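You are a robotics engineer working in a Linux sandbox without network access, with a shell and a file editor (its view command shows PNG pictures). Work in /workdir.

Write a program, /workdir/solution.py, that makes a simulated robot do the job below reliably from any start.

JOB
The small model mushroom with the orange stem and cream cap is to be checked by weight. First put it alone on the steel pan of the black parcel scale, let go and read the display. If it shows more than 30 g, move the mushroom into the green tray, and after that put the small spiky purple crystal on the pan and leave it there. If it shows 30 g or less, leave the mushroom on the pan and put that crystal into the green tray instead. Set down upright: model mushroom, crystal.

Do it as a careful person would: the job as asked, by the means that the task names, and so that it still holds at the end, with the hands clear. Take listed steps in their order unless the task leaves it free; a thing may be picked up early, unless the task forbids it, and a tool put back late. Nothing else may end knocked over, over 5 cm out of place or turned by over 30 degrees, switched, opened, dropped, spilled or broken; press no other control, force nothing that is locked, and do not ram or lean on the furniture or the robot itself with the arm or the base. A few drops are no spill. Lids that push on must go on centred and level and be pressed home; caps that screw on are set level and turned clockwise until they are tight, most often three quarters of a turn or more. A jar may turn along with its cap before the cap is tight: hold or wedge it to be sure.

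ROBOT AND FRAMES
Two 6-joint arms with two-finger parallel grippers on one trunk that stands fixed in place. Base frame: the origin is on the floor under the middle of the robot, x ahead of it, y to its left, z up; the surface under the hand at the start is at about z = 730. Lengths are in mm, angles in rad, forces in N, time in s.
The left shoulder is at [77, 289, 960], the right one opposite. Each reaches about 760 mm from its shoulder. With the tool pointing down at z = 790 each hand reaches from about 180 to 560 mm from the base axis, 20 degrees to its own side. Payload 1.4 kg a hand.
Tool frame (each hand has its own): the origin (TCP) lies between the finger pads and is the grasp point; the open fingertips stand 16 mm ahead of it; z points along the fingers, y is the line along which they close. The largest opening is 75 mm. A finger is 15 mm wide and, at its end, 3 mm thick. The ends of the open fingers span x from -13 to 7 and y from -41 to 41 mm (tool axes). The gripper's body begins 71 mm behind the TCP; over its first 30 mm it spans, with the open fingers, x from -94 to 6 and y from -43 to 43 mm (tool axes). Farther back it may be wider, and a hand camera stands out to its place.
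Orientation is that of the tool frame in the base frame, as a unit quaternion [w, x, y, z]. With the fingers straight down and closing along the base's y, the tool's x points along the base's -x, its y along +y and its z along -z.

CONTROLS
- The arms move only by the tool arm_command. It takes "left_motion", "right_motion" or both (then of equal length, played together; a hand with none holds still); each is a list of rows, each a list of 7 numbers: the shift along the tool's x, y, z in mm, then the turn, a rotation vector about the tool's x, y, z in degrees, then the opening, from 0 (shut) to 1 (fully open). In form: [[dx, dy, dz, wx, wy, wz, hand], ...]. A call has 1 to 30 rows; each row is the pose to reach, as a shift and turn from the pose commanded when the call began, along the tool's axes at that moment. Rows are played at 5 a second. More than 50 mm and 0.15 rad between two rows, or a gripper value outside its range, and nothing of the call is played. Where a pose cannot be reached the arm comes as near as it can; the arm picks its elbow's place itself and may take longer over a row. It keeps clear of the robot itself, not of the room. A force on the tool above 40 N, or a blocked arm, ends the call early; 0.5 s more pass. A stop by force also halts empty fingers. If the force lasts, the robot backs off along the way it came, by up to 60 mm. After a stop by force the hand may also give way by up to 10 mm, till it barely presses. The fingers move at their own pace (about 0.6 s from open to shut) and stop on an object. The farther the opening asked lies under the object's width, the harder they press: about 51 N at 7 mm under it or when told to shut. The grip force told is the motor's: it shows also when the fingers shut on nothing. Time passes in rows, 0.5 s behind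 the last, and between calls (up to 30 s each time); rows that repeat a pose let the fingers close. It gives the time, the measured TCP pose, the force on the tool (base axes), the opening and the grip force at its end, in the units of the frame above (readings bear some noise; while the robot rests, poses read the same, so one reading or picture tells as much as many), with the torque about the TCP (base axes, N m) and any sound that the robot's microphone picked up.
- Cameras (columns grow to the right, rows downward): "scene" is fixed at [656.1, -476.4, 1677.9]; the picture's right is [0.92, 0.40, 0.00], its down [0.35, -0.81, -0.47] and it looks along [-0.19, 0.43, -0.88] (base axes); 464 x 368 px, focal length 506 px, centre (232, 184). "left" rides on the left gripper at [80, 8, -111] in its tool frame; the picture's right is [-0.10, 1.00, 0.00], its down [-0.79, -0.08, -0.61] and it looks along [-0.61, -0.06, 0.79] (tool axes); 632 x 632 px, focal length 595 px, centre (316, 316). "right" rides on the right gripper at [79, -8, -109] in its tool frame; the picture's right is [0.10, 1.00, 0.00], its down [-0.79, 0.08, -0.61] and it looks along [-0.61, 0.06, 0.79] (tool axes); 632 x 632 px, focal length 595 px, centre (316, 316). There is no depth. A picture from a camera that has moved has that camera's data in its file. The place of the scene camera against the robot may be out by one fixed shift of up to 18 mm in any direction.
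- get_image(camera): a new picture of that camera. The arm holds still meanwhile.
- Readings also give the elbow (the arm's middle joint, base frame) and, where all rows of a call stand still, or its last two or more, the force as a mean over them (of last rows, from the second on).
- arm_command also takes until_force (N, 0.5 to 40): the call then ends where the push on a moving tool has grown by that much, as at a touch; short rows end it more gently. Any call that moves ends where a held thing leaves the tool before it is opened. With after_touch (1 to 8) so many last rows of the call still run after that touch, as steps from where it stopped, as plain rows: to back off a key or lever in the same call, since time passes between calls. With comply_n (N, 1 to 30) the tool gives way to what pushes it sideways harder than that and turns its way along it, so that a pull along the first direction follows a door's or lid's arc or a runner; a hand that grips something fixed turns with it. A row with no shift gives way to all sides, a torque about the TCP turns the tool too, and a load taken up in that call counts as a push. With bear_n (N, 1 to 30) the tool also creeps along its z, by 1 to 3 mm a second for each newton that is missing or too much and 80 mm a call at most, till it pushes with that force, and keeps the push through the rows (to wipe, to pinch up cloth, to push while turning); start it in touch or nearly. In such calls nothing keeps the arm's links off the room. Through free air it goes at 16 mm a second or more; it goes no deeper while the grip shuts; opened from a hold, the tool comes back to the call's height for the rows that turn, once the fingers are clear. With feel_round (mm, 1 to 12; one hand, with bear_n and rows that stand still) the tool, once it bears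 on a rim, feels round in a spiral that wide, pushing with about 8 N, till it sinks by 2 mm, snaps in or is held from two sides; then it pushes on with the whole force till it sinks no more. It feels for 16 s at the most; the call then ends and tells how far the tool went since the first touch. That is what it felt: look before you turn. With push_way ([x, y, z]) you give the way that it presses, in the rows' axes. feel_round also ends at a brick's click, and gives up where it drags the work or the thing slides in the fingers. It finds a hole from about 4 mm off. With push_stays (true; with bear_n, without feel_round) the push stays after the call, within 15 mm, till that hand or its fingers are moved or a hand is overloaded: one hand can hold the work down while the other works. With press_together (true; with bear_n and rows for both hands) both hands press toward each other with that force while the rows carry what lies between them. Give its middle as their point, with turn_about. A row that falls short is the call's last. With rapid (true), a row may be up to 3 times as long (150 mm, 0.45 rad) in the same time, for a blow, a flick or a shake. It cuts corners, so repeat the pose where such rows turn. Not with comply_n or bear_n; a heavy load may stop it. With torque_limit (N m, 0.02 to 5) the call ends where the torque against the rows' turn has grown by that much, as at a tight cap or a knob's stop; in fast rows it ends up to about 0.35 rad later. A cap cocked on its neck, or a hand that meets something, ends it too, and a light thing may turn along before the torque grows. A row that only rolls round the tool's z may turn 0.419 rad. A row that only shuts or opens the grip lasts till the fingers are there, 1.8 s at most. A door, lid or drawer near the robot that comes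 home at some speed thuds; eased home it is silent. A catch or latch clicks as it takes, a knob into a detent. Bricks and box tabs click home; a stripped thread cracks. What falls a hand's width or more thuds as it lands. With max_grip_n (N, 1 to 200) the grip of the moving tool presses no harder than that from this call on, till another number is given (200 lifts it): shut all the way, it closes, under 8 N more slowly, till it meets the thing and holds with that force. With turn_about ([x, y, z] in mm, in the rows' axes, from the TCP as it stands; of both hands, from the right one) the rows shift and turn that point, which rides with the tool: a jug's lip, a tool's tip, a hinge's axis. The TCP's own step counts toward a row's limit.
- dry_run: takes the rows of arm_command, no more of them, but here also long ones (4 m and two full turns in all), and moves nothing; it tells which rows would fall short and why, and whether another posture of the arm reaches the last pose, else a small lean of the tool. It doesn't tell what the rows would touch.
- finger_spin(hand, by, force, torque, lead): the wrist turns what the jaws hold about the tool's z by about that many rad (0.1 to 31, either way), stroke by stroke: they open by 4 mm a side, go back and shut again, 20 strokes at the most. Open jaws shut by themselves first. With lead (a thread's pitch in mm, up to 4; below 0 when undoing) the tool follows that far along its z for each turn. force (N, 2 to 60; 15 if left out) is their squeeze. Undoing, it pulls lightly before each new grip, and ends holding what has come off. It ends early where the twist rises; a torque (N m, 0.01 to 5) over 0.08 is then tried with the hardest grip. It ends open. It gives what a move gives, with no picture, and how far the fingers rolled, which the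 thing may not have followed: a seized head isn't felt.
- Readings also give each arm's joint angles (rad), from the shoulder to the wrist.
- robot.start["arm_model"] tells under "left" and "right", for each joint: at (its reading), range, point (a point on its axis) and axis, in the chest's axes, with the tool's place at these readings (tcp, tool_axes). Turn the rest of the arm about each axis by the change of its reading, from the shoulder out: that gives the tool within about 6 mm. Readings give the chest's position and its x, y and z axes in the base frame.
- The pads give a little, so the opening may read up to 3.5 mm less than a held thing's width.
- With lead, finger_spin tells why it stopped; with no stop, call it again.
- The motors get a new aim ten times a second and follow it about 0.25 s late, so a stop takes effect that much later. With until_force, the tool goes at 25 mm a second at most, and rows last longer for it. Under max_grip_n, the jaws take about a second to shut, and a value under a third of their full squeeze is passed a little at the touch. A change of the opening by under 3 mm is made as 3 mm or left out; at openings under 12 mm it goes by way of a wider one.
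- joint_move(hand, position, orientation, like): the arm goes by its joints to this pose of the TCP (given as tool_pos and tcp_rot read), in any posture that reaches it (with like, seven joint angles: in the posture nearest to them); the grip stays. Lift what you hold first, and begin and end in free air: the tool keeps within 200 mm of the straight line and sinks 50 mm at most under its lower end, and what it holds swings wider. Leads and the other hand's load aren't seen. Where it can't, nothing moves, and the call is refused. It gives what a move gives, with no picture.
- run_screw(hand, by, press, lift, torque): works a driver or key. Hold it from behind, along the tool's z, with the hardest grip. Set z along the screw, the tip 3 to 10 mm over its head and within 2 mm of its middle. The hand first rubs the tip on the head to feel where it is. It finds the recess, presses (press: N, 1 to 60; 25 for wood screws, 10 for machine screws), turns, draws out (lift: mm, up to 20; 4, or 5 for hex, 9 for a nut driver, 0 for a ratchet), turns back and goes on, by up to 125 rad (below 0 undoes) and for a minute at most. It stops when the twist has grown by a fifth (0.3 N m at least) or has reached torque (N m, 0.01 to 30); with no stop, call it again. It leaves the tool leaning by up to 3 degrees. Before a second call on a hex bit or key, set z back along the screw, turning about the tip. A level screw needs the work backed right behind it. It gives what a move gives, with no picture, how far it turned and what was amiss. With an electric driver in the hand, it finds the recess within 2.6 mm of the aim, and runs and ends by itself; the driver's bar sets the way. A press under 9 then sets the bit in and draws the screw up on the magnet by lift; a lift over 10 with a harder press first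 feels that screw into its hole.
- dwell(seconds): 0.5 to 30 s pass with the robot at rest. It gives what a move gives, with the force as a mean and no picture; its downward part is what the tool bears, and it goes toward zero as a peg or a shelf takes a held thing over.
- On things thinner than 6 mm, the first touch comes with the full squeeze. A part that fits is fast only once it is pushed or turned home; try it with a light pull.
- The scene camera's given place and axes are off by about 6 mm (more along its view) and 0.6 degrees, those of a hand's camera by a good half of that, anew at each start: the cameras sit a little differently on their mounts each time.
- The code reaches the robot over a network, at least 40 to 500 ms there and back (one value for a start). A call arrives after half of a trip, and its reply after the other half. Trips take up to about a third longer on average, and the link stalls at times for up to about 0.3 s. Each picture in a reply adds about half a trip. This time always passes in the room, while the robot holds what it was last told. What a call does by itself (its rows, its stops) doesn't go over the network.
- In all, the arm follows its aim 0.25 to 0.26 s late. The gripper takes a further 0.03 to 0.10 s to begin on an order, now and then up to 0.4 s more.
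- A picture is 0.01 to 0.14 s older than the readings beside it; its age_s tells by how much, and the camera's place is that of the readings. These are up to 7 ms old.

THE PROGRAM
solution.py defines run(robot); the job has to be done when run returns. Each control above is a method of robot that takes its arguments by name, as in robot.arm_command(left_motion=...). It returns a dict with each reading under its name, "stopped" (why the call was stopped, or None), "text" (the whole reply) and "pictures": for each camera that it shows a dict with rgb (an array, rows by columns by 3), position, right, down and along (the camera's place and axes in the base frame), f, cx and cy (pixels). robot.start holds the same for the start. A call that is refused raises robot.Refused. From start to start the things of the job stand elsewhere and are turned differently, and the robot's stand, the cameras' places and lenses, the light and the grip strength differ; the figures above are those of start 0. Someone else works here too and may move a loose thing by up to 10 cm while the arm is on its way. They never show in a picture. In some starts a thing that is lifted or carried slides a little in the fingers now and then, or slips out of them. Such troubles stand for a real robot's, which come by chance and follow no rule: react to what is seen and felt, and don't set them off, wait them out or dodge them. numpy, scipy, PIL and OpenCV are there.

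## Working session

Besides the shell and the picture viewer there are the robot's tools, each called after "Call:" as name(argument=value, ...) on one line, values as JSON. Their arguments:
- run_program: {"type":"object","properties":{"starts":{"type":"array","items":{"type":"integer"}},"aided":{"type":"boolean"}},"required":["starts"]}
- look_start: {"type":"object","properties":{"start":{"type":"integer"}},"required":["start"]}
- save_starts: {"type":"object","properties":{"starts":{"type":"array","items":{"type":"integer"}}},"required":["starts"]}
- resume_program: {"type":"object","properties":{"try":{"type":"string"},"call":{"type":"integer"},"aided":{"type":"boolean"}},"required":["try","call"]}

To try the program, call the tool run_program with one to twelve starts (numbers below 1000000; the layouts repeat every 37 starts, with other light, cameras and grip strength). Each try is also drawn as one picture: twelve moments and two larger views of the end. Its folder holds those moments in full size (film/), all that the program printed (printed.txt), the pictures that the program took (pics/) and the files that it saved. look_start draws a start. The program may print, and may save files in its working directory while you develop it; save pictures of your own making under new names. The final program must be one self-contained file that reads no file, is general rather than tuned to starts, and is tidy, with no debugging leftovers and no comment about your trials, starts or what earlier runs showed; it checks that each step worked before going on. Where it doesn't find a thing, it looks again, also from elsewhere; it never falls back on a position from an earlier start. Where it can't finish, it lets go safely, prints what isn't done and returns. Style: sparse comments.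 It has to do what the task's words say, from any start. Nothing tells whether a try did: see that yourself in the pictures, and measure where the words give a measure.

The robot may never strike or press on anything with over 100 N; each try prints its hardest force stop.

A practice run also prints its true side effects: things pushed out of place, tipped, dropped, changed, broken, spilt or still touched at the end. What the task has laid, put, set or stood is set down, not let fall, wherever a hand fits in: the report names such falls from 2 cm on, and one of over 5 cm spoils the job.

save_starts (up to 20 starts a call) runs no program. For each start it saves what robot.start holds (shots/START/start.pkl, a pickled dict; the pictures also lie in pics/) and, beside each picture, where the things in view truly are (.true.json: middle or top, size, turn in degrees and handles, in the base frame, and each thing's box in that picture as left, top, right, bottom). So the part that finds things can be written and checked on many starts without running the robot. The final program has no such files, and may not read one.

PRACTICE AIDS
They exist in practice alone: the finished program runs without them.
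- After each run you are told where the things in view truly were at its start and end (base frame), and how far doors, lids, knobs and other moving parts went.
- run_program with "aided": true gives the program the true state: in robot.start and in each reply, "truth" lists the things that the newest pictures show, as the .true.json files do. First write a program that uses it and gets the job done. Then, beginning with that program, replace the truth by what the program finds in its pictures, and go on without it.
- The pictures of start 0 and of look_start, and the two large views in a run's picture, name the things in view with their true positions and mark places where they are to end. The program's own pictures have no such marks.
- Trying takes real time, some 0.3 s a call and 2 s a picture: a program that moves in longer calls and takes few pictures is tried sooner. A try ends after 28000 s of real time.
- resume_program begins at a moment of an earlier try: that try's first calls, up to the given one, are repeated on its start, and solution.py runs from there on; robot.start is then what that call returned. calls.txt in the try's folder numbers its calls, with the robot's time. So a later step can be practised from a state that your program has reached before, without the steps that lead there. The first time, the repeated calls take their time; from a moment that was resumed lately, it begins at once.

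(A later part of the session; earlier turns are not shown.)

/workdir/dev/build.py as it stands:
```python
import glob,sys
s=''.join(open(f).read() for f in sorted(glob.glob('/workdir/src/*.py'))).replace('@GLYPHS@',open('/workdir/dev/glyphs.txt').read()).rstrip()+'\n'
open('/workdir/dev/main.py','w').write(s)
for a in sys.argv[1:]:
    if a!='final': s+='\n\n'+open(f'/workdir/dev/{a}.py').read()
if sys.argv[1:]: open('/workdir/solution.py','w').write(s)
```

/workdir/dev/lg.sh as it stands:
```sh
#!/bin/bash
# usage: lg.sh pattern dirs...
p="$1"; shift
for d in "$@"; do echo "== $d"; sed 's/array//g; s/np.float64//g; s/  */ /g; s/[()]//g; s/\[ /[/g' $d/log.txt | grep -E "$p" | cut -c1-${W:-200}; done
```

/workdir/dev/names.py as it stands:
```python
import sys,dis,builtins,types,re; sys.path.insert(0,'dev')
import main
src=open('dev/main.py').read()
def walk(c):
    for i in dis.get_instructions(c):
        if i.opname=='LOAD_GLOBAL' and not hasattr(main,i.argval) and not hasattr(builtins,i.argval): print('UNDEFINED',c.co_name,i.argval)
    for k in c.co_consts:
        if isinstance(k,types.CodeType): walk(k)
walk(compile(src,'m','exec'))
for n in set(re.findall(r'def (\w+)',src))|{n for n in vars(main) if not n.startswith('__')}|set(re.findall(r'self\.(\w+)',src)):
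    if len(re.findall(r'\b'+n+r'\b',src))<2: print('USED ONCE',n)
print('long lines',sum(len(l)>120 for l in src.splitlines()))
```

Call:
resume_program(try="058_start414", call=43, aided=true)

```text
start 414: the program ran to its end; ended at 334 s after 183 calls; force stops 0; side effects: none; picture: runs/064_start414/film.png
truly, at the start (base frame, mm): model mushroom middle [513.0, -217.0, 761.0], turned -165.0 degrees; parcel scale pan top [418.0, 90.0, 748.0], turned -90.0 degrees; finished parts tray middle [651.0, 166.0, 740.0], turned -61.0 degrees; model crystal middle [361.0, -68.0, 751.0], turned 142.0 degrees; ring diorama middle [400.0, -365.0, 829.0], turned -142.0 degrees; parcel scale tare button middle [314.0, 35.0, 749.0], slid to -0.0 (shut 0.0, open 2.0); parcel scale middle [400.0, 90.0, 739.0], turned -90.0 degrees; model cat middle [319.0, -268.0, 750.0], turned -126.0 degrees; model penguin middle [335.0, -150.0, 747.0], turned -144.0 degrees; model frog middle [400.0, -160.0, 745.0], turned -142.0 degrees; model turtle middle [336.0, -208.0, 738.0], turned -121.0 degrees; first jointed lizard sixth link middle [560.0, -248.0, 735.0], turned to -14.0 degrees (shut -30.0, open 30.0); second jointed lizard sixth link middle [595.0, -280.0, 735.0], turned to -14.0 degrees (shut -30.0, open 30.0); second jointed lizard fifth link middle [622.0, -279.0, 735.0], turned to -22.0 degrees (shut -30.0, open 30.0); first jointed lizard fifth link middle [587.0, -236.0, 736.0], turned to -22.0 degrees (shut -30.0, open 30.0); ring diorama middle [720.0, -380.0, 829.0], turned -145.0 degrees
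truly, at the end (base frame, mm): model mushroom middle [654.0, 165.0, 765.0], turned -125.0 degrees; parcel scale pan top [418.0, 90.0, 748.0], turned -90.0 degrees; finished parts tray middle [651.0, 166.0, 740.0], turned -61.0 degrees; model crystal middle [421.0, 94.0, 769.0], turned 165.0 degrees; ring diorama middle [400.0, -365.0, 829.0], turned -142.0 degrees; model cat middle [319.0, -268.0, 750.0], turned -126.0 degrees; model turtle middle [336.0, -208.0, 738.0], turned -121.0 degrees; model penguin middle [335.0, -150.0, 747.0], turned -144.0 degrees
truly, parts that move: parcel scale tare button slides from 0 (shut) to 2 (open) mm: -0 at the start, -0 to -0 on the way, -0 at the end; first jointed lizard sixth link turns from -30 (shut) to 30 (open) degrees: -14 at the start, -14 to -14 on the way, -14 at the end; second jointed lizard sixth link turns from -30 (shut) to 30 (open) degrees: -14 at the start, -14 to -14 on the way, -14 at the end; second jointed lizard fifth link turns from -30 (shut) to 30 (open) degrees: -22 at the start, -22 to -22 on the way, -22 at the end; first jointed lizard fifth link turns from -30 (shut) to 30 (open) degrees: -22 at the start, -22 to -22 on the way, -22 at the end; first jointed lizard fourth link turns from -30 (shut) to 30 (open) degrees: -16 at the start, -16 to -16 on the way, -16 at the end; first jointed lizard third link turns from -30 (shut) to 30 (open) degrees: 8 at the start, 8 to 8 on the way, 8 at the end; second jointed lizard fourth link turns from -30 (shut) to 30 (open) degrees: -16 at the start, -16 to -16 on the way, -16 at the end
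The display shows 55 g.
Done.
```

```bash
cd /workdir; W=175 dev/lg.sh 'measure|TROUBLE|cheapest|grip 0|check_hold' runs/064_start414 | awk '$1>125' | uniq | head -24; head -3 runs/05[01]_start28/calls.txt; grep -n "" runs/050_start28/printed.txt; sed -n 30,50p runs/047_start28/calls.txt; head -2 runs/05[01]_start28/log.txt
```

```text
== runs/064_start414
131.1 #36 cheapest_move 22.7 'left', [493. , -271.7, 760.5, -103.1, 28.6, 55. ], [424.4, 95.8, 778.5, -79.6, 28.6, 55. ]
140.4 #38 measure mushroom [488.3, -273.1, 733.6], [0., 0.] exp [490.6 -272.3 730. ] true [478.0, -278.0, 761.0], 0, -166.0
142.4 #40 measure mushroom [488.2, -273. , 733.7], [0., 0.] exp [488.3 -273.1 733.6] true [478.0, -278.0, 761.0], 0, -166.0
151.2 #46 measure mushroom [493.5, -273.1, 733.3], [0., 0.] exp [488.2 -273. 733.7] true [478.0, -278.0, 761.0], 0, -166.0
156.7 #50 measure mushroom [501.8, -272.2, 734.1], [0., 0.] exp [493.5 -273.1 733.3] true [478.0, -278.0, 761.0], 0, -166.0
163.3 #55 measure mushroom [504.1, -272. , 734.4], [0., 0.] exp [501.8 -272.2 734.1] true [478.0, -278.0, 761.0], 0, -166.0
170.0 #60 measure mushroom [503.6, -271.7, 734.5], [0., 0.] exp [504.1 -272. 734.4] true [478.0, -278.0, 761.0], 0, -166.0
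180.8 #67 grip 0 59.6 [501.5 -268.5 765.4]
183.4 #70 check_hold grip in tool [-7.4 9.4 -2.1] axis [2.1 -0.1] foot [505.2 -272.3 761.1] true [484.0, -281.0, 791.0], 2, -166.0
190.6 #72 check_hold grip in tool [-6.9 9.4 -3.2] axis [0.3 -1.6] foot [415.1 100. 774. ] true [411.0, 88.0, 805.0], 1, -143.0
195.6 #76 check_hold grip in tool [-6.9 9.4 -3.2] axis [-0.2 -0. ] foot [418.1 97.9 774.4] true [414.0, 87.0, 805.0], 2, -143.0
199.4 #79 check_hold grip in tool [-5.1 10. -8.3] axis [-1.5 0.4] foot [419.6 101.4 762.4] true [416.0, 86.0, 793.0], 2, -143.0
216.6 #92 measure mushroom [418.9, 91.1, 749.5], [0., 0.] exp [419. 100.9 749.3] true [416.0, 85.0, 779.0], 0, -143.0
229.2 #99 cheapest_move 6.0 'left', [413. , 94.6, 780.9, -30.2, 0. , 30. ], [644.7, 173.5, 766.9, -12.2, 0. , 30. ]
234.2 #101 measure mushroom [420.5, 90.2, 749.8], [0., 0.] exp [418.9 91.1 748. ] true [416.0, 85.0, 779.0], 0, -143.0
237.5 #103 measure mushroom [420.9, 89.9, 749.4], [0., 0.] exp [420.5 90.2 749.8] true [416.0, 85.0, 779.0], 0, -143.0
241.1 #105 measure mushroom [421. , 91.5, 748.1], [0., 0.] exp [420.9 89.9 749.4] true [416.0, 85.0, 779.0], 0, -143.0
245.9 #109 measure mushroom [421. , 92.2, 748.8], [0., 0.] exp [421. 91.5 748.1] true [416.0, 85.0, 779.0], 0, -143.0
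251.2 #112 grip 0 46.8 [413.7 95.5 779.8]
252.7 #114 check_hold grip in tool [-11.3 1.1 -9.3] axis [0.8 -0.6] foot [415.7 96.3 772.3] true [412.0, 86.0, 802.0], 1, -143.0
257.5 #116 check_hold grip in tool [-11.2 1.2 -9.4] axis [0.2 0.5] foot [644.9 171.6 774.7] true [639.0, 157.0, 807.0], 1, -126.0
262.3 #121 check_hold grip in tool [-11.2 1.3 -9.5] axis [0.4 -0.1] foot [645.3 172.8 772.5] true [642.0, 168.0, 803.0], 0, -125.0
267.1 #126 check_hold grip in tool [-11. 1.3 -9.7] axis [0.2 0. ] foot [643.6 173.7 771.1] true [645.0, 166.0, 800.0], 0, -125.0
==> runs/050_start28/calls.txt <==
1 3.1 s arm_command
2 3.2 s get_image
3 5.8 s arm_command

==> runs/051_start28/calls.txt <==
1 3.1 s arm_command
2 3.2 s get_image
3 5.8 s arm_command
1:Trying again: the mushroom is not where it was.
2:Trying again: the mushroom is not where it was.
3:Trying again: the mushroom is not where it was.
4:Trying again: the mushroom is not where it was.
5:Trying again: the mushroom is not where it was.
6:Trying again: the mushroom is not where it was.
7:Trying again: the mushroom is not where it was.
8:Trying again: the mushroom is not where it was.
9:Stopped: the mushroom could not be brought to the pan. Not done: weighing the mushroom; putting the mushroom and the crystal where the weight says.
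30 39.2 s get_image
31 42.8 s arm_command
32 43.0 s get_image
33 48.6 s arm_command
34 48.7 s get_image
35 51.2 s arm_command
36 51.4 s get_image
37 54.5 s arm_command
38 59.7 s arm_command
39 59.9 s get_image
40 63.4 s arm_command
41 63.5 s get_image
42 73.1 s arm_command
43 73.3 s get_image
44 75.5 s arm_command
45 80.7 s arm_command
46 80.8 s get_image
47 84.5 s arm_command
48 84.7 s get_image
49 92.8 s arm_command
50 93.0 s get_image
==> runs/050_start28/log.txt <==
 62.4 #1 follow l to [ 272.1  497.7 1010.    43.     0.    20.1] err [ 1.2  1.3 -0.3 -0.4 -0.1 -0.3] lead [ 1.   0.6 -0.1] w 75.0
 63.7 #3 follow r to [ 272.1 -497.7 1010.   -43.     0.    20.1] err [ 0.8 -3.1 -0.2 -0.3 -0.1 -0.2] lead [ 1.4  1.2 -0.2] w 75.0

==> runs/051_start28/log.txt <==
 62.4 #1 follow l to [ 272.1  497.7 1010.    43.     0.    20.1] err [ 1.2  1.3 -0.3 -0.4 -0.1 -0.3] lead [ 1.   0.6 -0.1] w 75.0
 63.7 #3 follow r to [ 272.1 -497.7 1010.   -43.     0.    20.1] err [ 1.5 -3.7 -0.2 -0.6 -0.4 -0. ] lead [ 0.7  1.8 -0.2] w 75.0
```

Call:
resume_program(try="047_start28", call=39, aided=true)

```text
start 28: the program ran to its end; ended at 353 s after 224 calls; force stops 0; side effects: none; picture: runs/065_start28/film.png
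truly, at the start (base frame, mm): model mushroom middle [539.0, -185.0, 761.0], turned 75.0 degrees; parcel scale pan top [468.0, 140.0, 748.0], turned -90.0 degrees; finished parts tray middle [711.0, 117.0, 740.0], turned -98.0 degrees; model crystal middle [544.0, -17.0, 751.0], turned -9.0 degrees; parcel scale tare button middle [364.0, 85.0, 749.0], slid to -0.0 (shut 0.0, open 2.0); parcel scale middle [450.0, 140.0, 739.0], turned -90.0 degrees; ring diorama middle [450.0, -315.0, 829.0], turned -142.0 degrees; model cat middle [370.0, -218.0, 750.0], turned -126.0 degrees; model penguin middle [385.0, -100.0, 747.0], turned -144.0 degrees; model frog middle [450.0, -110.0, 745.0], turned -142.0 degrees; model turtle middle [386.0, -158.0, 738.0], turned -121.0 degrees
truly, at the end (base frame, mm): model mushroom middle [722.0, 113.0, 765.0], turned 169.0 degrees; parcel scale pan top [468.0, 140.0, 748.0], turned -90.0 degrees; finished parts tray middle [711.0, 117.0, 740.0], turned -98.0 degrees; model crystal middle [469.0, 144.0, 769.0], turned 1.0 degrees; ring diorama middle [447.0, -316.0, 829.0], turned -142.0 degrees; model cat middle [370.0, -218.0, 750.0], turned -126.0 degrees
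truly, parts that move: parcel scale tare button slides from 0 (shut) to 2 (open) mm: -0 at the start, -0 to -0 on the way, -0 at the end; first jointed lizard sixth link turns from -30 (shut) to 30 (open) degrees: -14 at the start, -14 to -14 on the way, -14 at the end; first jointed lizard fifth link turns from -30 (shut) to 30 (open) degrees: -22 at the start, -22 to -22 on the way, -22 at the end; first jointed lizard fourth link turns from -30 (shut) to 30 (open) degrees: -16 at the start, -16 to -16 on the way, -16 at the end; first jointed lizard third link turns from -30 (shut) to 30 (open) degrees: 8 at the start, 8 to 8 on the way, 8 at the end; first jointed lizard second link turns from -30 (shut) to 30 (open) degrees: 18 at the start, 18 to 18 on the way, 18 at the end; second jointed lizard sixth link turns from -30 (shut) to 30 (open) degrees: -14 at the start, -14 to -14 on the way, -14 at the end; first jointed lizard first link turns from -30 (shut) to 30 (open) degrees: 14 at the start, 14 to 14 on the way, 14 at the end
Trying again: the fingers did not get round the mushroom.
The display shows 55 g.
Trying again: the mushroom is not where it was set down.
Done.
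```

```bash
cd /workdir; W=175 dev/lg.sh 'TROUBLE|cheapest|grip 0|MOVED' runs/065_start28 | uniq | head -12; python3 dev/build.py dbg skew
```

```text
== runs/065_start28
108.1 #38 cheapest_move 36.2 'right', [566.1, -246.4, 766.5, 18.7, -28.6, 0. ], [490.5, 130.4, 784.5, 121.1, -28.6, 0. ]
119.0 #41 MOVED ring diorama [450.0, -315.0, 829.0] [448.0, -316.0, 829.0]
146.1 #71 pick TROUBLE the fingers did not get round the mushroom
158.6 #77 cheapest_move 38.2 'right', [558.7, -243.3, 766.5, 19.2, -28.6, 0. ], [490.5, 130.4, 784.5, 121.1, -28.6, 0. ]
169.9 #80 MOVED ring diorama [448.0, -316.0, 829.0] [447.0, -316.0, 829.0]
195.7 #107 grip 0 42.8 [560.3 -244. 770.9]
245.5 #141 cheapest_move 8.2 'left', [482.1, 139.6, 779.3, -20.8, 0. , 50. ], [723.5, 122.5, 765.3, -27.5, 0. , 50. ]
263.7 #153 grip 0 46.5 [481.8 140.8 782.7]
312.9 #183 cheapest_move 6.6 'left', [555.8, -15.2, 751.6, -32.4, 0. , 30. ], [478.9, 143.6, 769.6, -20.5, 0. , 30. ]
329.6 #198 grip 0 28.9 [551.6 -15.9 752.6]
```

Call:
run_program(starts=[1,14,27,33], aided=true)

```text
start 1: the program ran to its end; ended at 97 s after 60 calls; force stops 0; side effects: none; picture: runs/066_start1/film.png
truly, at the start (base frame, mm): model mushroom middle [552.0, -199.0, 761.0], turned 63.0 degrees; parcel scale pan top [468.0, 90.0, 748.0], turned -90.0 degrees; finished parts tray middle [663.0, 55.0, 740.0], turned -13.0 degrees; model crystal middle [552.0, -130.0, 751.0], turned 59.0 degrees; parcel scale tare button middle [364.0, 35.0, 749.0], slid to -0.0 (shut 0.0, open 2.0); parcel scale middle [450.0, 90.0, 739.0], turned -90.0 degrees; ring diorama middle [450.0, -365.0, 829.0], turned -142.0 degrees; model cat middle [369.0, -268.0, 750.0], turned -126.0 degrees; model penguin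 middle [385.0, -150.0, 747.0], turned -144.0 degrees; model frog middle [450.0, -160.0, 745.0], turned -142.0 degrees; model turtle middle [386.0, -208.0, 738.0], turned -121.0 degrees
truly, at the end (base frame, mm): model mushroom middle [466.0, 87.0, 779.0], turned 113.0 degrees; parcel scale pan top [468.0, 90.0, 748.0], turned -90.0 degrees; finished parts tray middle [663.0, 55.0, 740.0], turned -13.0 degrees; model crystal middle [552.0, -130.0, 751.0], turned 59.0 degrees; ring diorama middle [450.0, -365.0, 829.0], turned -142.0 degrees; model cat middle [369.0, -268.0, 750.0], turned -126.0 degrees; model turtle middle [386.0, -208.0, 738.0], turned -121.0 degrees
truly, parts that move: parcel scale tare button slides from 0 (shut) to 2 (open) mm: -0 at the start, -0 to -0 on the way, -0 at the end; first jointed lizard sixth link turns from -30 (shut) to 30 (open) degrees: -14 at the start, -14 to -14 on the way, -14 at the end; first jointed lizard fifth link turns from -30 (shut) to 30 (open) degrees: -22 at the start, -22 to -22 on the way, -22 at the end; first jointed lizard fourth link turns from -30 (shut) to 30 (open) degrees: -16 at the start, -16 to -16 on the way, -16 at the end; first jointed lizard third link turns from -30 (shut) to 30 (open) degrees: 8 at the start, 8 to 8 on the way, 8 at the end; first jointed lizard second link turns from -30 (shut) to 30 (open) degrees: 18 at the start, 18 to 18 on the way, 18 at the end; second jointed lizard sixth link turns from -30 (shut) to 30 (open) degrees: -14 at the start, -14 to -14 on the way, -14 at the end; second jointed lizard fifth link turns from -30 (shut) to 30 (open) degrees: -22 at the start, -22 to -22 on the way, -22 at the end
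Done.

start 14: the program ran to its end; ended at 94 s after 63 calls; force stops 0; side effects: none; picture: runs/066_start14/film.png
truly, at the start (base frame, mm): model mushroom middle [522.0, -160.0, 761.0], turned -107.0 degrees; parcel scale pan top [468.0, 90.0, 748.0], turned -90.0 degrees; finished parts tray middle [695.0, 152.0, 740.0], turned 90.0 degrees; model crystal middle [510.0, -67.0, 751.0], turned -166.0 degrees; parcel scale tare button middle [364.0, 35.0, 749.0], slid to -0.0 (shut 0.0, open 2.0); parcel scale middle [450.0, 90.0, 739.0], turned -90.0 degrees; ring diorama middle [450.0, -365.0, 829.0], turned -142.0 degrees; model cat middle [369.0, -268.0, 750.0], turned -126.0 degrees; model penguin middle [385.0, -150.0, 747.0], turned -144.0 degrees; model turtle middle [386.0, -208.0, 738.0], turned -121.0 degrees; model frog middle [450.0, -160.0, 745.0], turned -142.0 degrees
truly, at the end (base frame, mm): model mushroom middle [464.0, 83.0, 779.0], turned -50.0 degrees; parcel scale pan top [468.0, 90.0, 748.0], turned -90.0 degrees; finished parts tray middle [695.0, 152.0, 740.0], turned 90.0 degrees; model crystal middle [510.0, -67.0, 751.0], turned -166.0 degrees; ring diorama middle [450.0, -365.0, 829.0], turned -142.0 degrees; model cat middle [369.0, -268.0, 750.0], turned -126.0 degrees; model turtle middle [386.0, -208.0, 738.0], turned -121.0 degrees
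truly, parts that move: parcel scale tare button slides from 0 (shut) to 2 (open) mm: -0 at the start, -0 to -0 on the way, -0 at the end; first jointed lizard sixth link turns from -30 (shut) to 30 (open) degrees: -14 at the start, -14 to -14 on the way, -14 at the end; first jointed lizard fifth link turns from -30 (shut) to 30 (open) degrees: -22 at the start, -22 to -22 on the way, -22 at the end; first jointed lizard fourth link turns from -30 (shut) to 30 (open) degrees: -16 at the start, -16 to -16 on the way, -16 at the end; first jointed lizard third link turns from -30 (shut) to 30 (open) degrees: 8 at the start, 8 to 8 on the way, 8 at the end; second jointed lizard sixth link turns from -30 (shut) to 30 (open) degrees: -14 at the start, -14 to -14 on the way, -14 at the end; first jointed lizard second link turns from -30 (shut) to 30 (open) degrees: 18 at the start, 18 to 18 on the way, 18 at the end; second jointed lizard fifth link turns from -30 (shut) to 30 (open) degrees: -22 at the start, -22 to -22 on the way, -22 at the end
Done.

start 27: the program ran to its end; ended at 94 s after 77 calls; force stops 0; side effects: none; picture: runs/066_start27/film.png
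truly, at the start (base frame, mm): model mushroom middle [526.0, -173.0, 761.0], turned 75.0 degrees; parcel scale pan top [468.0, 140.0, 748.0], turned -90.0 degrees; finished parts tray middle [640.0, 87.0, 740.0], turned 94.0 degrees; model crystal middle [528.0, 8.0, 751.0], turned 164.0 degrees; ring diorama middle [450.0, -315.0, 829.0], turned -142.0 degrees; parcel scale tare button middle [364.0, 85.0, 749.0], slid to -0.0 (shut 0.0, open 2.0); parcel scale middle [450.0, 140.0, 739.0], turned -90.0 degrees; model cat middle [369.0, -218.0, 750.0], turned -126.0 degrees; model penguin middle [385.0, -100.0, 747.0], turned -144.0 degrees; model turtle middle [386.0, -158.0, 738.0], turned -121.0 degrees; model frog middle [450.0, -110.0, 745.0], turned -142.0 degrees; first jointed lizard sixth link middle [610.0, -198.0, 735.0], turned to -14.0 degrees (shut -30.0, open 30.0); second jointed lizard sixth link middle [645.0, -230.0, 735.0], turned to -14.0 degrees (shut -30.0, open 30.0)
truly, at the end (base frame, mm): model mushroom middle [469.0, 138.0, 779.0], turned 168.0 degrees; parcel scale pan top [468.0, 140.0, 748.0], turned -90.0 degrees; finished parts tray middle [640.0, 87.0, 740.0], turned 94.0 degrees; model crystal middle [528.0, 8.0, 751.0], turned 164.0 degrees; ring diorama middle [450.0, -315.0, 829.0], turned -142.0 degrees; model cat middle [369.0, -218.0, 750.0], turned -126.0 degrees
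truly, parts that move: parcel scale tare button slides from 0 (shut) to 2 (open) mm: -0 at the start, -0 to -0 on the way, -0 at the end; first jointed lizard sixth link turns from -30 (shut) to 30 (open) degrees: -14 at the start, -14 to -14 on the way, -14 at the end; second jointed lizard sixth link turns from -30 (shut) to 30 (open) degrees: -14 at the start, -14 to -14 on the way, -14 at the end; first jointed lizard fifth link turns from -30 (shut) to 30 (open) degrees: -22 at the start, -22 to -22 on the way, -22 at the end; first jointed lizard fourth link turns from -30 (shut) to 30 (open) degrees: -16 at the start, -16 to -16 on the way, -16 at the end; first jointed lizard third link turns from -30 (shut) to 30 (open) degrees: 8 at the start, 8 to 8 on the way, 8 at the end; first jointed lizard second link turns from -30 (shut) to 30 (open) degrees: 18 at the start, 18 to 18 on the way, 18 at the end; second jointed lizard fifth link turns from -30 (shut) to 30 (open) degrees: -22 at the start, -22 to -22 on the way, -22 at the end
Done.

start 33: the program ran to its end; ended at 83 s after 55 calls; force stops 0; side effects: none; picture: runs/066_start33/film.png
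truly, at the start (base frame, mm): model mushroom middle [631.0, -159.0, 761.0], turned -6.0 degrees; parcel scale pan top [518.0, 140.0, 748.0], turned -90.0 degrees; finished parts tray middle [732.0, 151.0, 740.0], turned -2.0 degrees; model crystal middle [516.0, 4.0, 751.0], turned 14.0 degrees; parcel scale tare button middle [414.0, 85.0, 749.0], slid to -0.0 (shut 0.0, open 2.0); ring diorama middle [500.0, -315.0, 829.0], turned -142.0 degrees; parcel scale middle [500.0, 140.0, 739.0], turned -90.0 degrees; model cat middle [420.0, -218.0, 750.0], turned -126.0 degrees; model penguin middle [435.0, -100.0, 747.0], turned -144.0 degrees; model turtle middle [436.0, -158.0, 738.0], turned -121.0 degrees; model frog middle [500.0, -110.0, 745.0], turned -142.0 degrees
truly, at the end (base frame, mm): model mushroom middle [507.0, 141.0, 779.0], turned 20.0 degrees; parcel scale pan top [518.0, 140.0, 748.0], turned -90.0 degrees; finished parts tray middle [732.0, 151.0, 740.0], turned -2.0 degrees; model crystal middle [516.0, 4.0, 751.0], turned 14.0 degrees; ring diorama middle [500.0, -315.0, 829.0], turned -142.0 degrees; model cat middle [420.0, -218.0, 750.0], turned -126.0 degrees
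truly, parts that move: parcel scale tare button slides from 0 (shut) to 2 (open) mm: -0 at the start, -0 to -0 on the way, -0 at the end; first jointed lizard sixth link turns from -30 (shut) to 30 (open) degrees: -14 at the start, -14 to -14 on the way, -14 at the end; first jointed lizard fifth link turns from -30 (shut) to 30 (open) degrees: -22 at the start, -22 to -22 on the way, -22 at the end; second jointed lizard sixth link turns from -30 (shut) to 30 (open) degrees: -14 at the start, -14 to -14 on the way, -14 at the end; first jointed lizard fourth link turns from -30 (shut) to 30 (open) degrees: -16 at the start, -16 to -16 on the way, -16 at the end; second jointed lizard fifth link turns from -30 (shut) to 30 (open) degrees: -22 at the start, -22 to -22 on the way, -22 at the end; first jointed lizard third link turns from -30 (shut) to 30 (open) degrees: 8 at the start, 8 to 8 on the way, 8 at the end; second jointed lizard fourth link turns from -30 (shut) to 30 (open) degrees: -16 at the start, -16 to -16 on the way, -16 at the end
Done.
```

```bash
cd /workdir; W=165 dev/lg.sh 'follow r|measure|TROUBLE' runs/065_start28 | awk '$1>108 && $1<196' | cut -d' ' -f2- | head -62 | awk 'NR<33 || /measure/'; python3 dev/build.py; python3 dev/names.py; python3 dev/build.py final; cp solution.py dev/final_067.py; cp -r src dev/src_v9
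```

```text
#37 follow r to [272.1 -497.7 1010. -43. 0. 20.1] err [1. -2.5 -1.2 -0.2 -0.3 -0.3] lead [-0.3 0.5 0.5] w 75.0
#39 follow r to [545.5 -221. 822.5 18.7 -28.6 0. ] err [2.3 -6.2 -1. -0.1 -0.3 -0.2] lead [-2.9 4.3 -1.5] w 75.0
#40 measure mushroom [571.6, -243.3, 730.9], [0., 0.] exp [577.8 -243.5 730. ] true [556.0, -242.0, 761.0], 0, 76.0
#41 follow r to [539.3 -220.8 823.4 18.7 -28.6 0. ] err [2.8 -4.8 -5.3 -0.4 -0.3 0.1] lead [-3.2 8.7 9.9] w 75.0
#42 follow r to [539.3 -220.8 823.4 18.7 -28.6 0. ] err [0.5 -0.3 -0.5 -0.3 -0.1 -0. ] lead [-2.6 9.2 9.8] w 75.0
#43 measure mushroom [572.1, -241.1, 731.4], [0., 0.] exp [571.6 -243.3 730.9] true [556.0, -242.0, 761.0], 0, 76.0
#44 follow r to [549.1 -230.1 798.6 18.7 -28.6 0. ] err [2.8 -4.6 1. -0.4 0.1 -0.1] lead [-3.1 5.8 -2.3] w 75.0
#45 follow r to [549.1 -230.1 798.6 18.7 -28.6 0. ] err [6.7 -1.3 0.3 -1. -0.1 1.3] lead [-3.1 5.7 6.6] w 75.0
#46 follow r to [549.1 -230.1 798.6 18.7 -28.6 0. ] err [-2.4 -3.7 -1. 0.2 0.1 -0.7] lead [-3.8 9. 7.3] w 75.0
#47 follow r to [549.1 -230.1 798.6 18.7 -28.6 0. ] err [4.5 0.8 2.2 -0.5 -0.1 0.7] lead [-6.4 8.7 -3.1] w 75.0
#48 follow r to [554.3 -236.4 784.6 18.7 -28.6 0. ] err [6.1 -3.1 7.4 -1.1 -0.1 1.8] lead [-6.4 4. -6.4] w 75.0
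#49 follow r to [554.3 -236.4 784.6 18.7 -28.6 0. ] err [0.8 -3.8 -2.2 -0.1 0. -0.4] lead [-6.6 6.7 -4.2] w 75.0
#50 follow r to [554.3 -236.4 784.6 18.7 -28.6 0. ] err [-1.1 -1.6 0.6 0.1 0.1 -0.8] lead [-4.7 8.4 2.2] w 75.0
#51 follow r to [554.3 -236.4 784.6 18.7 -28.6 0. ] err [-0.4 -1. -3.3 0.1 0. -0.4] lead [-4.1 8.7 5.7] w 75.0
#52 follow r to [558.4 -241.5 773.4 18.7 -28.6 0. ] err [9.9 -0.5 4.5 -1.4 -0.1 2.1] lead [-5. 3. -6.2] w 75.0
#53 follow r to [558.4 -241.5 773.4 18.7 -28.6 0. ] err [8.5 -0.4 1.5 -1.1 -0.1 1.9] lead [-3.2 6.1 3.6] w 75.0
#54 follow r to [558.4 -241.5 773.4 18.7 -28.6 0. ] err [-2.3 -2.3 -0.8 0.3 0.1 -1. ] lead [-5.3 6.8 5. ] w 75.0
#55 follow r to [558.4 -241.5 773.4 18.7 -28.6 0. ] err [-4.6 -2.4 -3.4 0.7 0.1 -1.4] lead [-1.8 8.7 8.5] w 75.0
#56 follow r to [560.4 -244. 767.8 18.7 -28.6 0. ] err [12.1 -2. 5.8 -1.3 -0.1 2.4] lead [-8.4 3. -6.6] w 75.0
#57 follow r to [560.4 -244. 767.8 18.7 -28.6 0. ] err [7.3 -3.7 2.7 -1. -0.2 1.2] lead [-4.5 7.8 3.2] w 75.0
#58 follow r to [560.4 -244. 767.8 18.7 -28.6 0. ] err [-1.1 -2.7 -3.8 -0.1 -0.1 -0.3] lead [-3.4 10.4 6.7] w 75.0
#59 follow r to [560.4 -244. 767.8 18.7 -28.6 0. ] err [7.2 2.3 9.8 -0.9 -0.1 1.8] lead [-2.5 10.5 5.9] w 75.0
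#60 follow r to [560.4 -244. 767.8 18.7 -28.6 0. ] err [3.3 1.5 -0.2 -0.3 0. 0.4] lead [-7.2 7.8 -4.8] w 75.0
#61 follow r to [560.4 -244. 767.8 18.7 -28.6 0. ] err [0.8 0.7 -4.6 0.1 -0.1 0.5] lead [-7. 6.4 1.8] w 75.0
#62 follow r to [560.4 -244. 767.8 18.7 -28.6 0. ] err [5.4 -3.3 2.3 -0.7 0.1 0.9] lead [-5.9 4.8 -3.4] w 75.0
#63 follow r to [560.4 -244. 767.8 18.7 -28.6 0. ] err [2.9 -3.7 3.8 -0.5 -0.2 0. ] lead [-4.5 6.6 0.3] w 75.0
#64 follow r to [560.4 -244. 767.8 18.7 -28.6 0. ] err [1.5 -2.4 -0. -0.4 -0.1 0. ] lead [-6. 9.1 0.1] w 75.0
#65 follow r to [560.4 -244. 767.8 18.7 -28.6 0. ] err [-1.6 -0.7 -4.5 0.5 -0.2 -0.6] lead [-4.3 9.2 4.9] w 74.9
#66 follow r to [560.4 -244. 767.8 18.7 -28.6 0. ] err [7.7 2.8 13. -0.8 -0.1 1.9] lead [-1.6 9.8 6.6] w 75.0
#67 follow r to [560.4 -244. 767.8 18.7 -28.6 0. ] err [6. -4.6 2.5 -1.2 -0.1 1.2] lead [-8.7 5.8 -7.7] w 75.0
#68 follow r to [560.4 -244. 767.8 18.7 -28.6 0. ] err [1.6 -4.6 0.6 -0.6 0.1 0.1] lead [-6.6 8.4 0.2] w 75.0
#69 follow r to [560.4 -244. 767.8 18.7 -28.6 0. ] err [-1.2 -3. -1.2 -0. 0. -0.7] lead [-5. 9.7 2.3] w 75.0
#77 measure mushroom [570.3, -240.3, 730.4], [0., 0.] exp [576.9 -243.9 730. ] true [556.0, -242.0, 761.0], 0, 76.0
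#79 measure mushroom [572. , -242.7, 731.1], [0., 0.] exp [570.3 -240.3 730. ] true [556.0, -242.0, 761.0], 0, 76.0
#83 measure mushroom [572.3, -240.9, 731.2], [0., 0.] exp [572. -242.7 731.1] true [556.0, -242.0, 761.0], 0, 76.0
USED ONCE run
long lines 0
```

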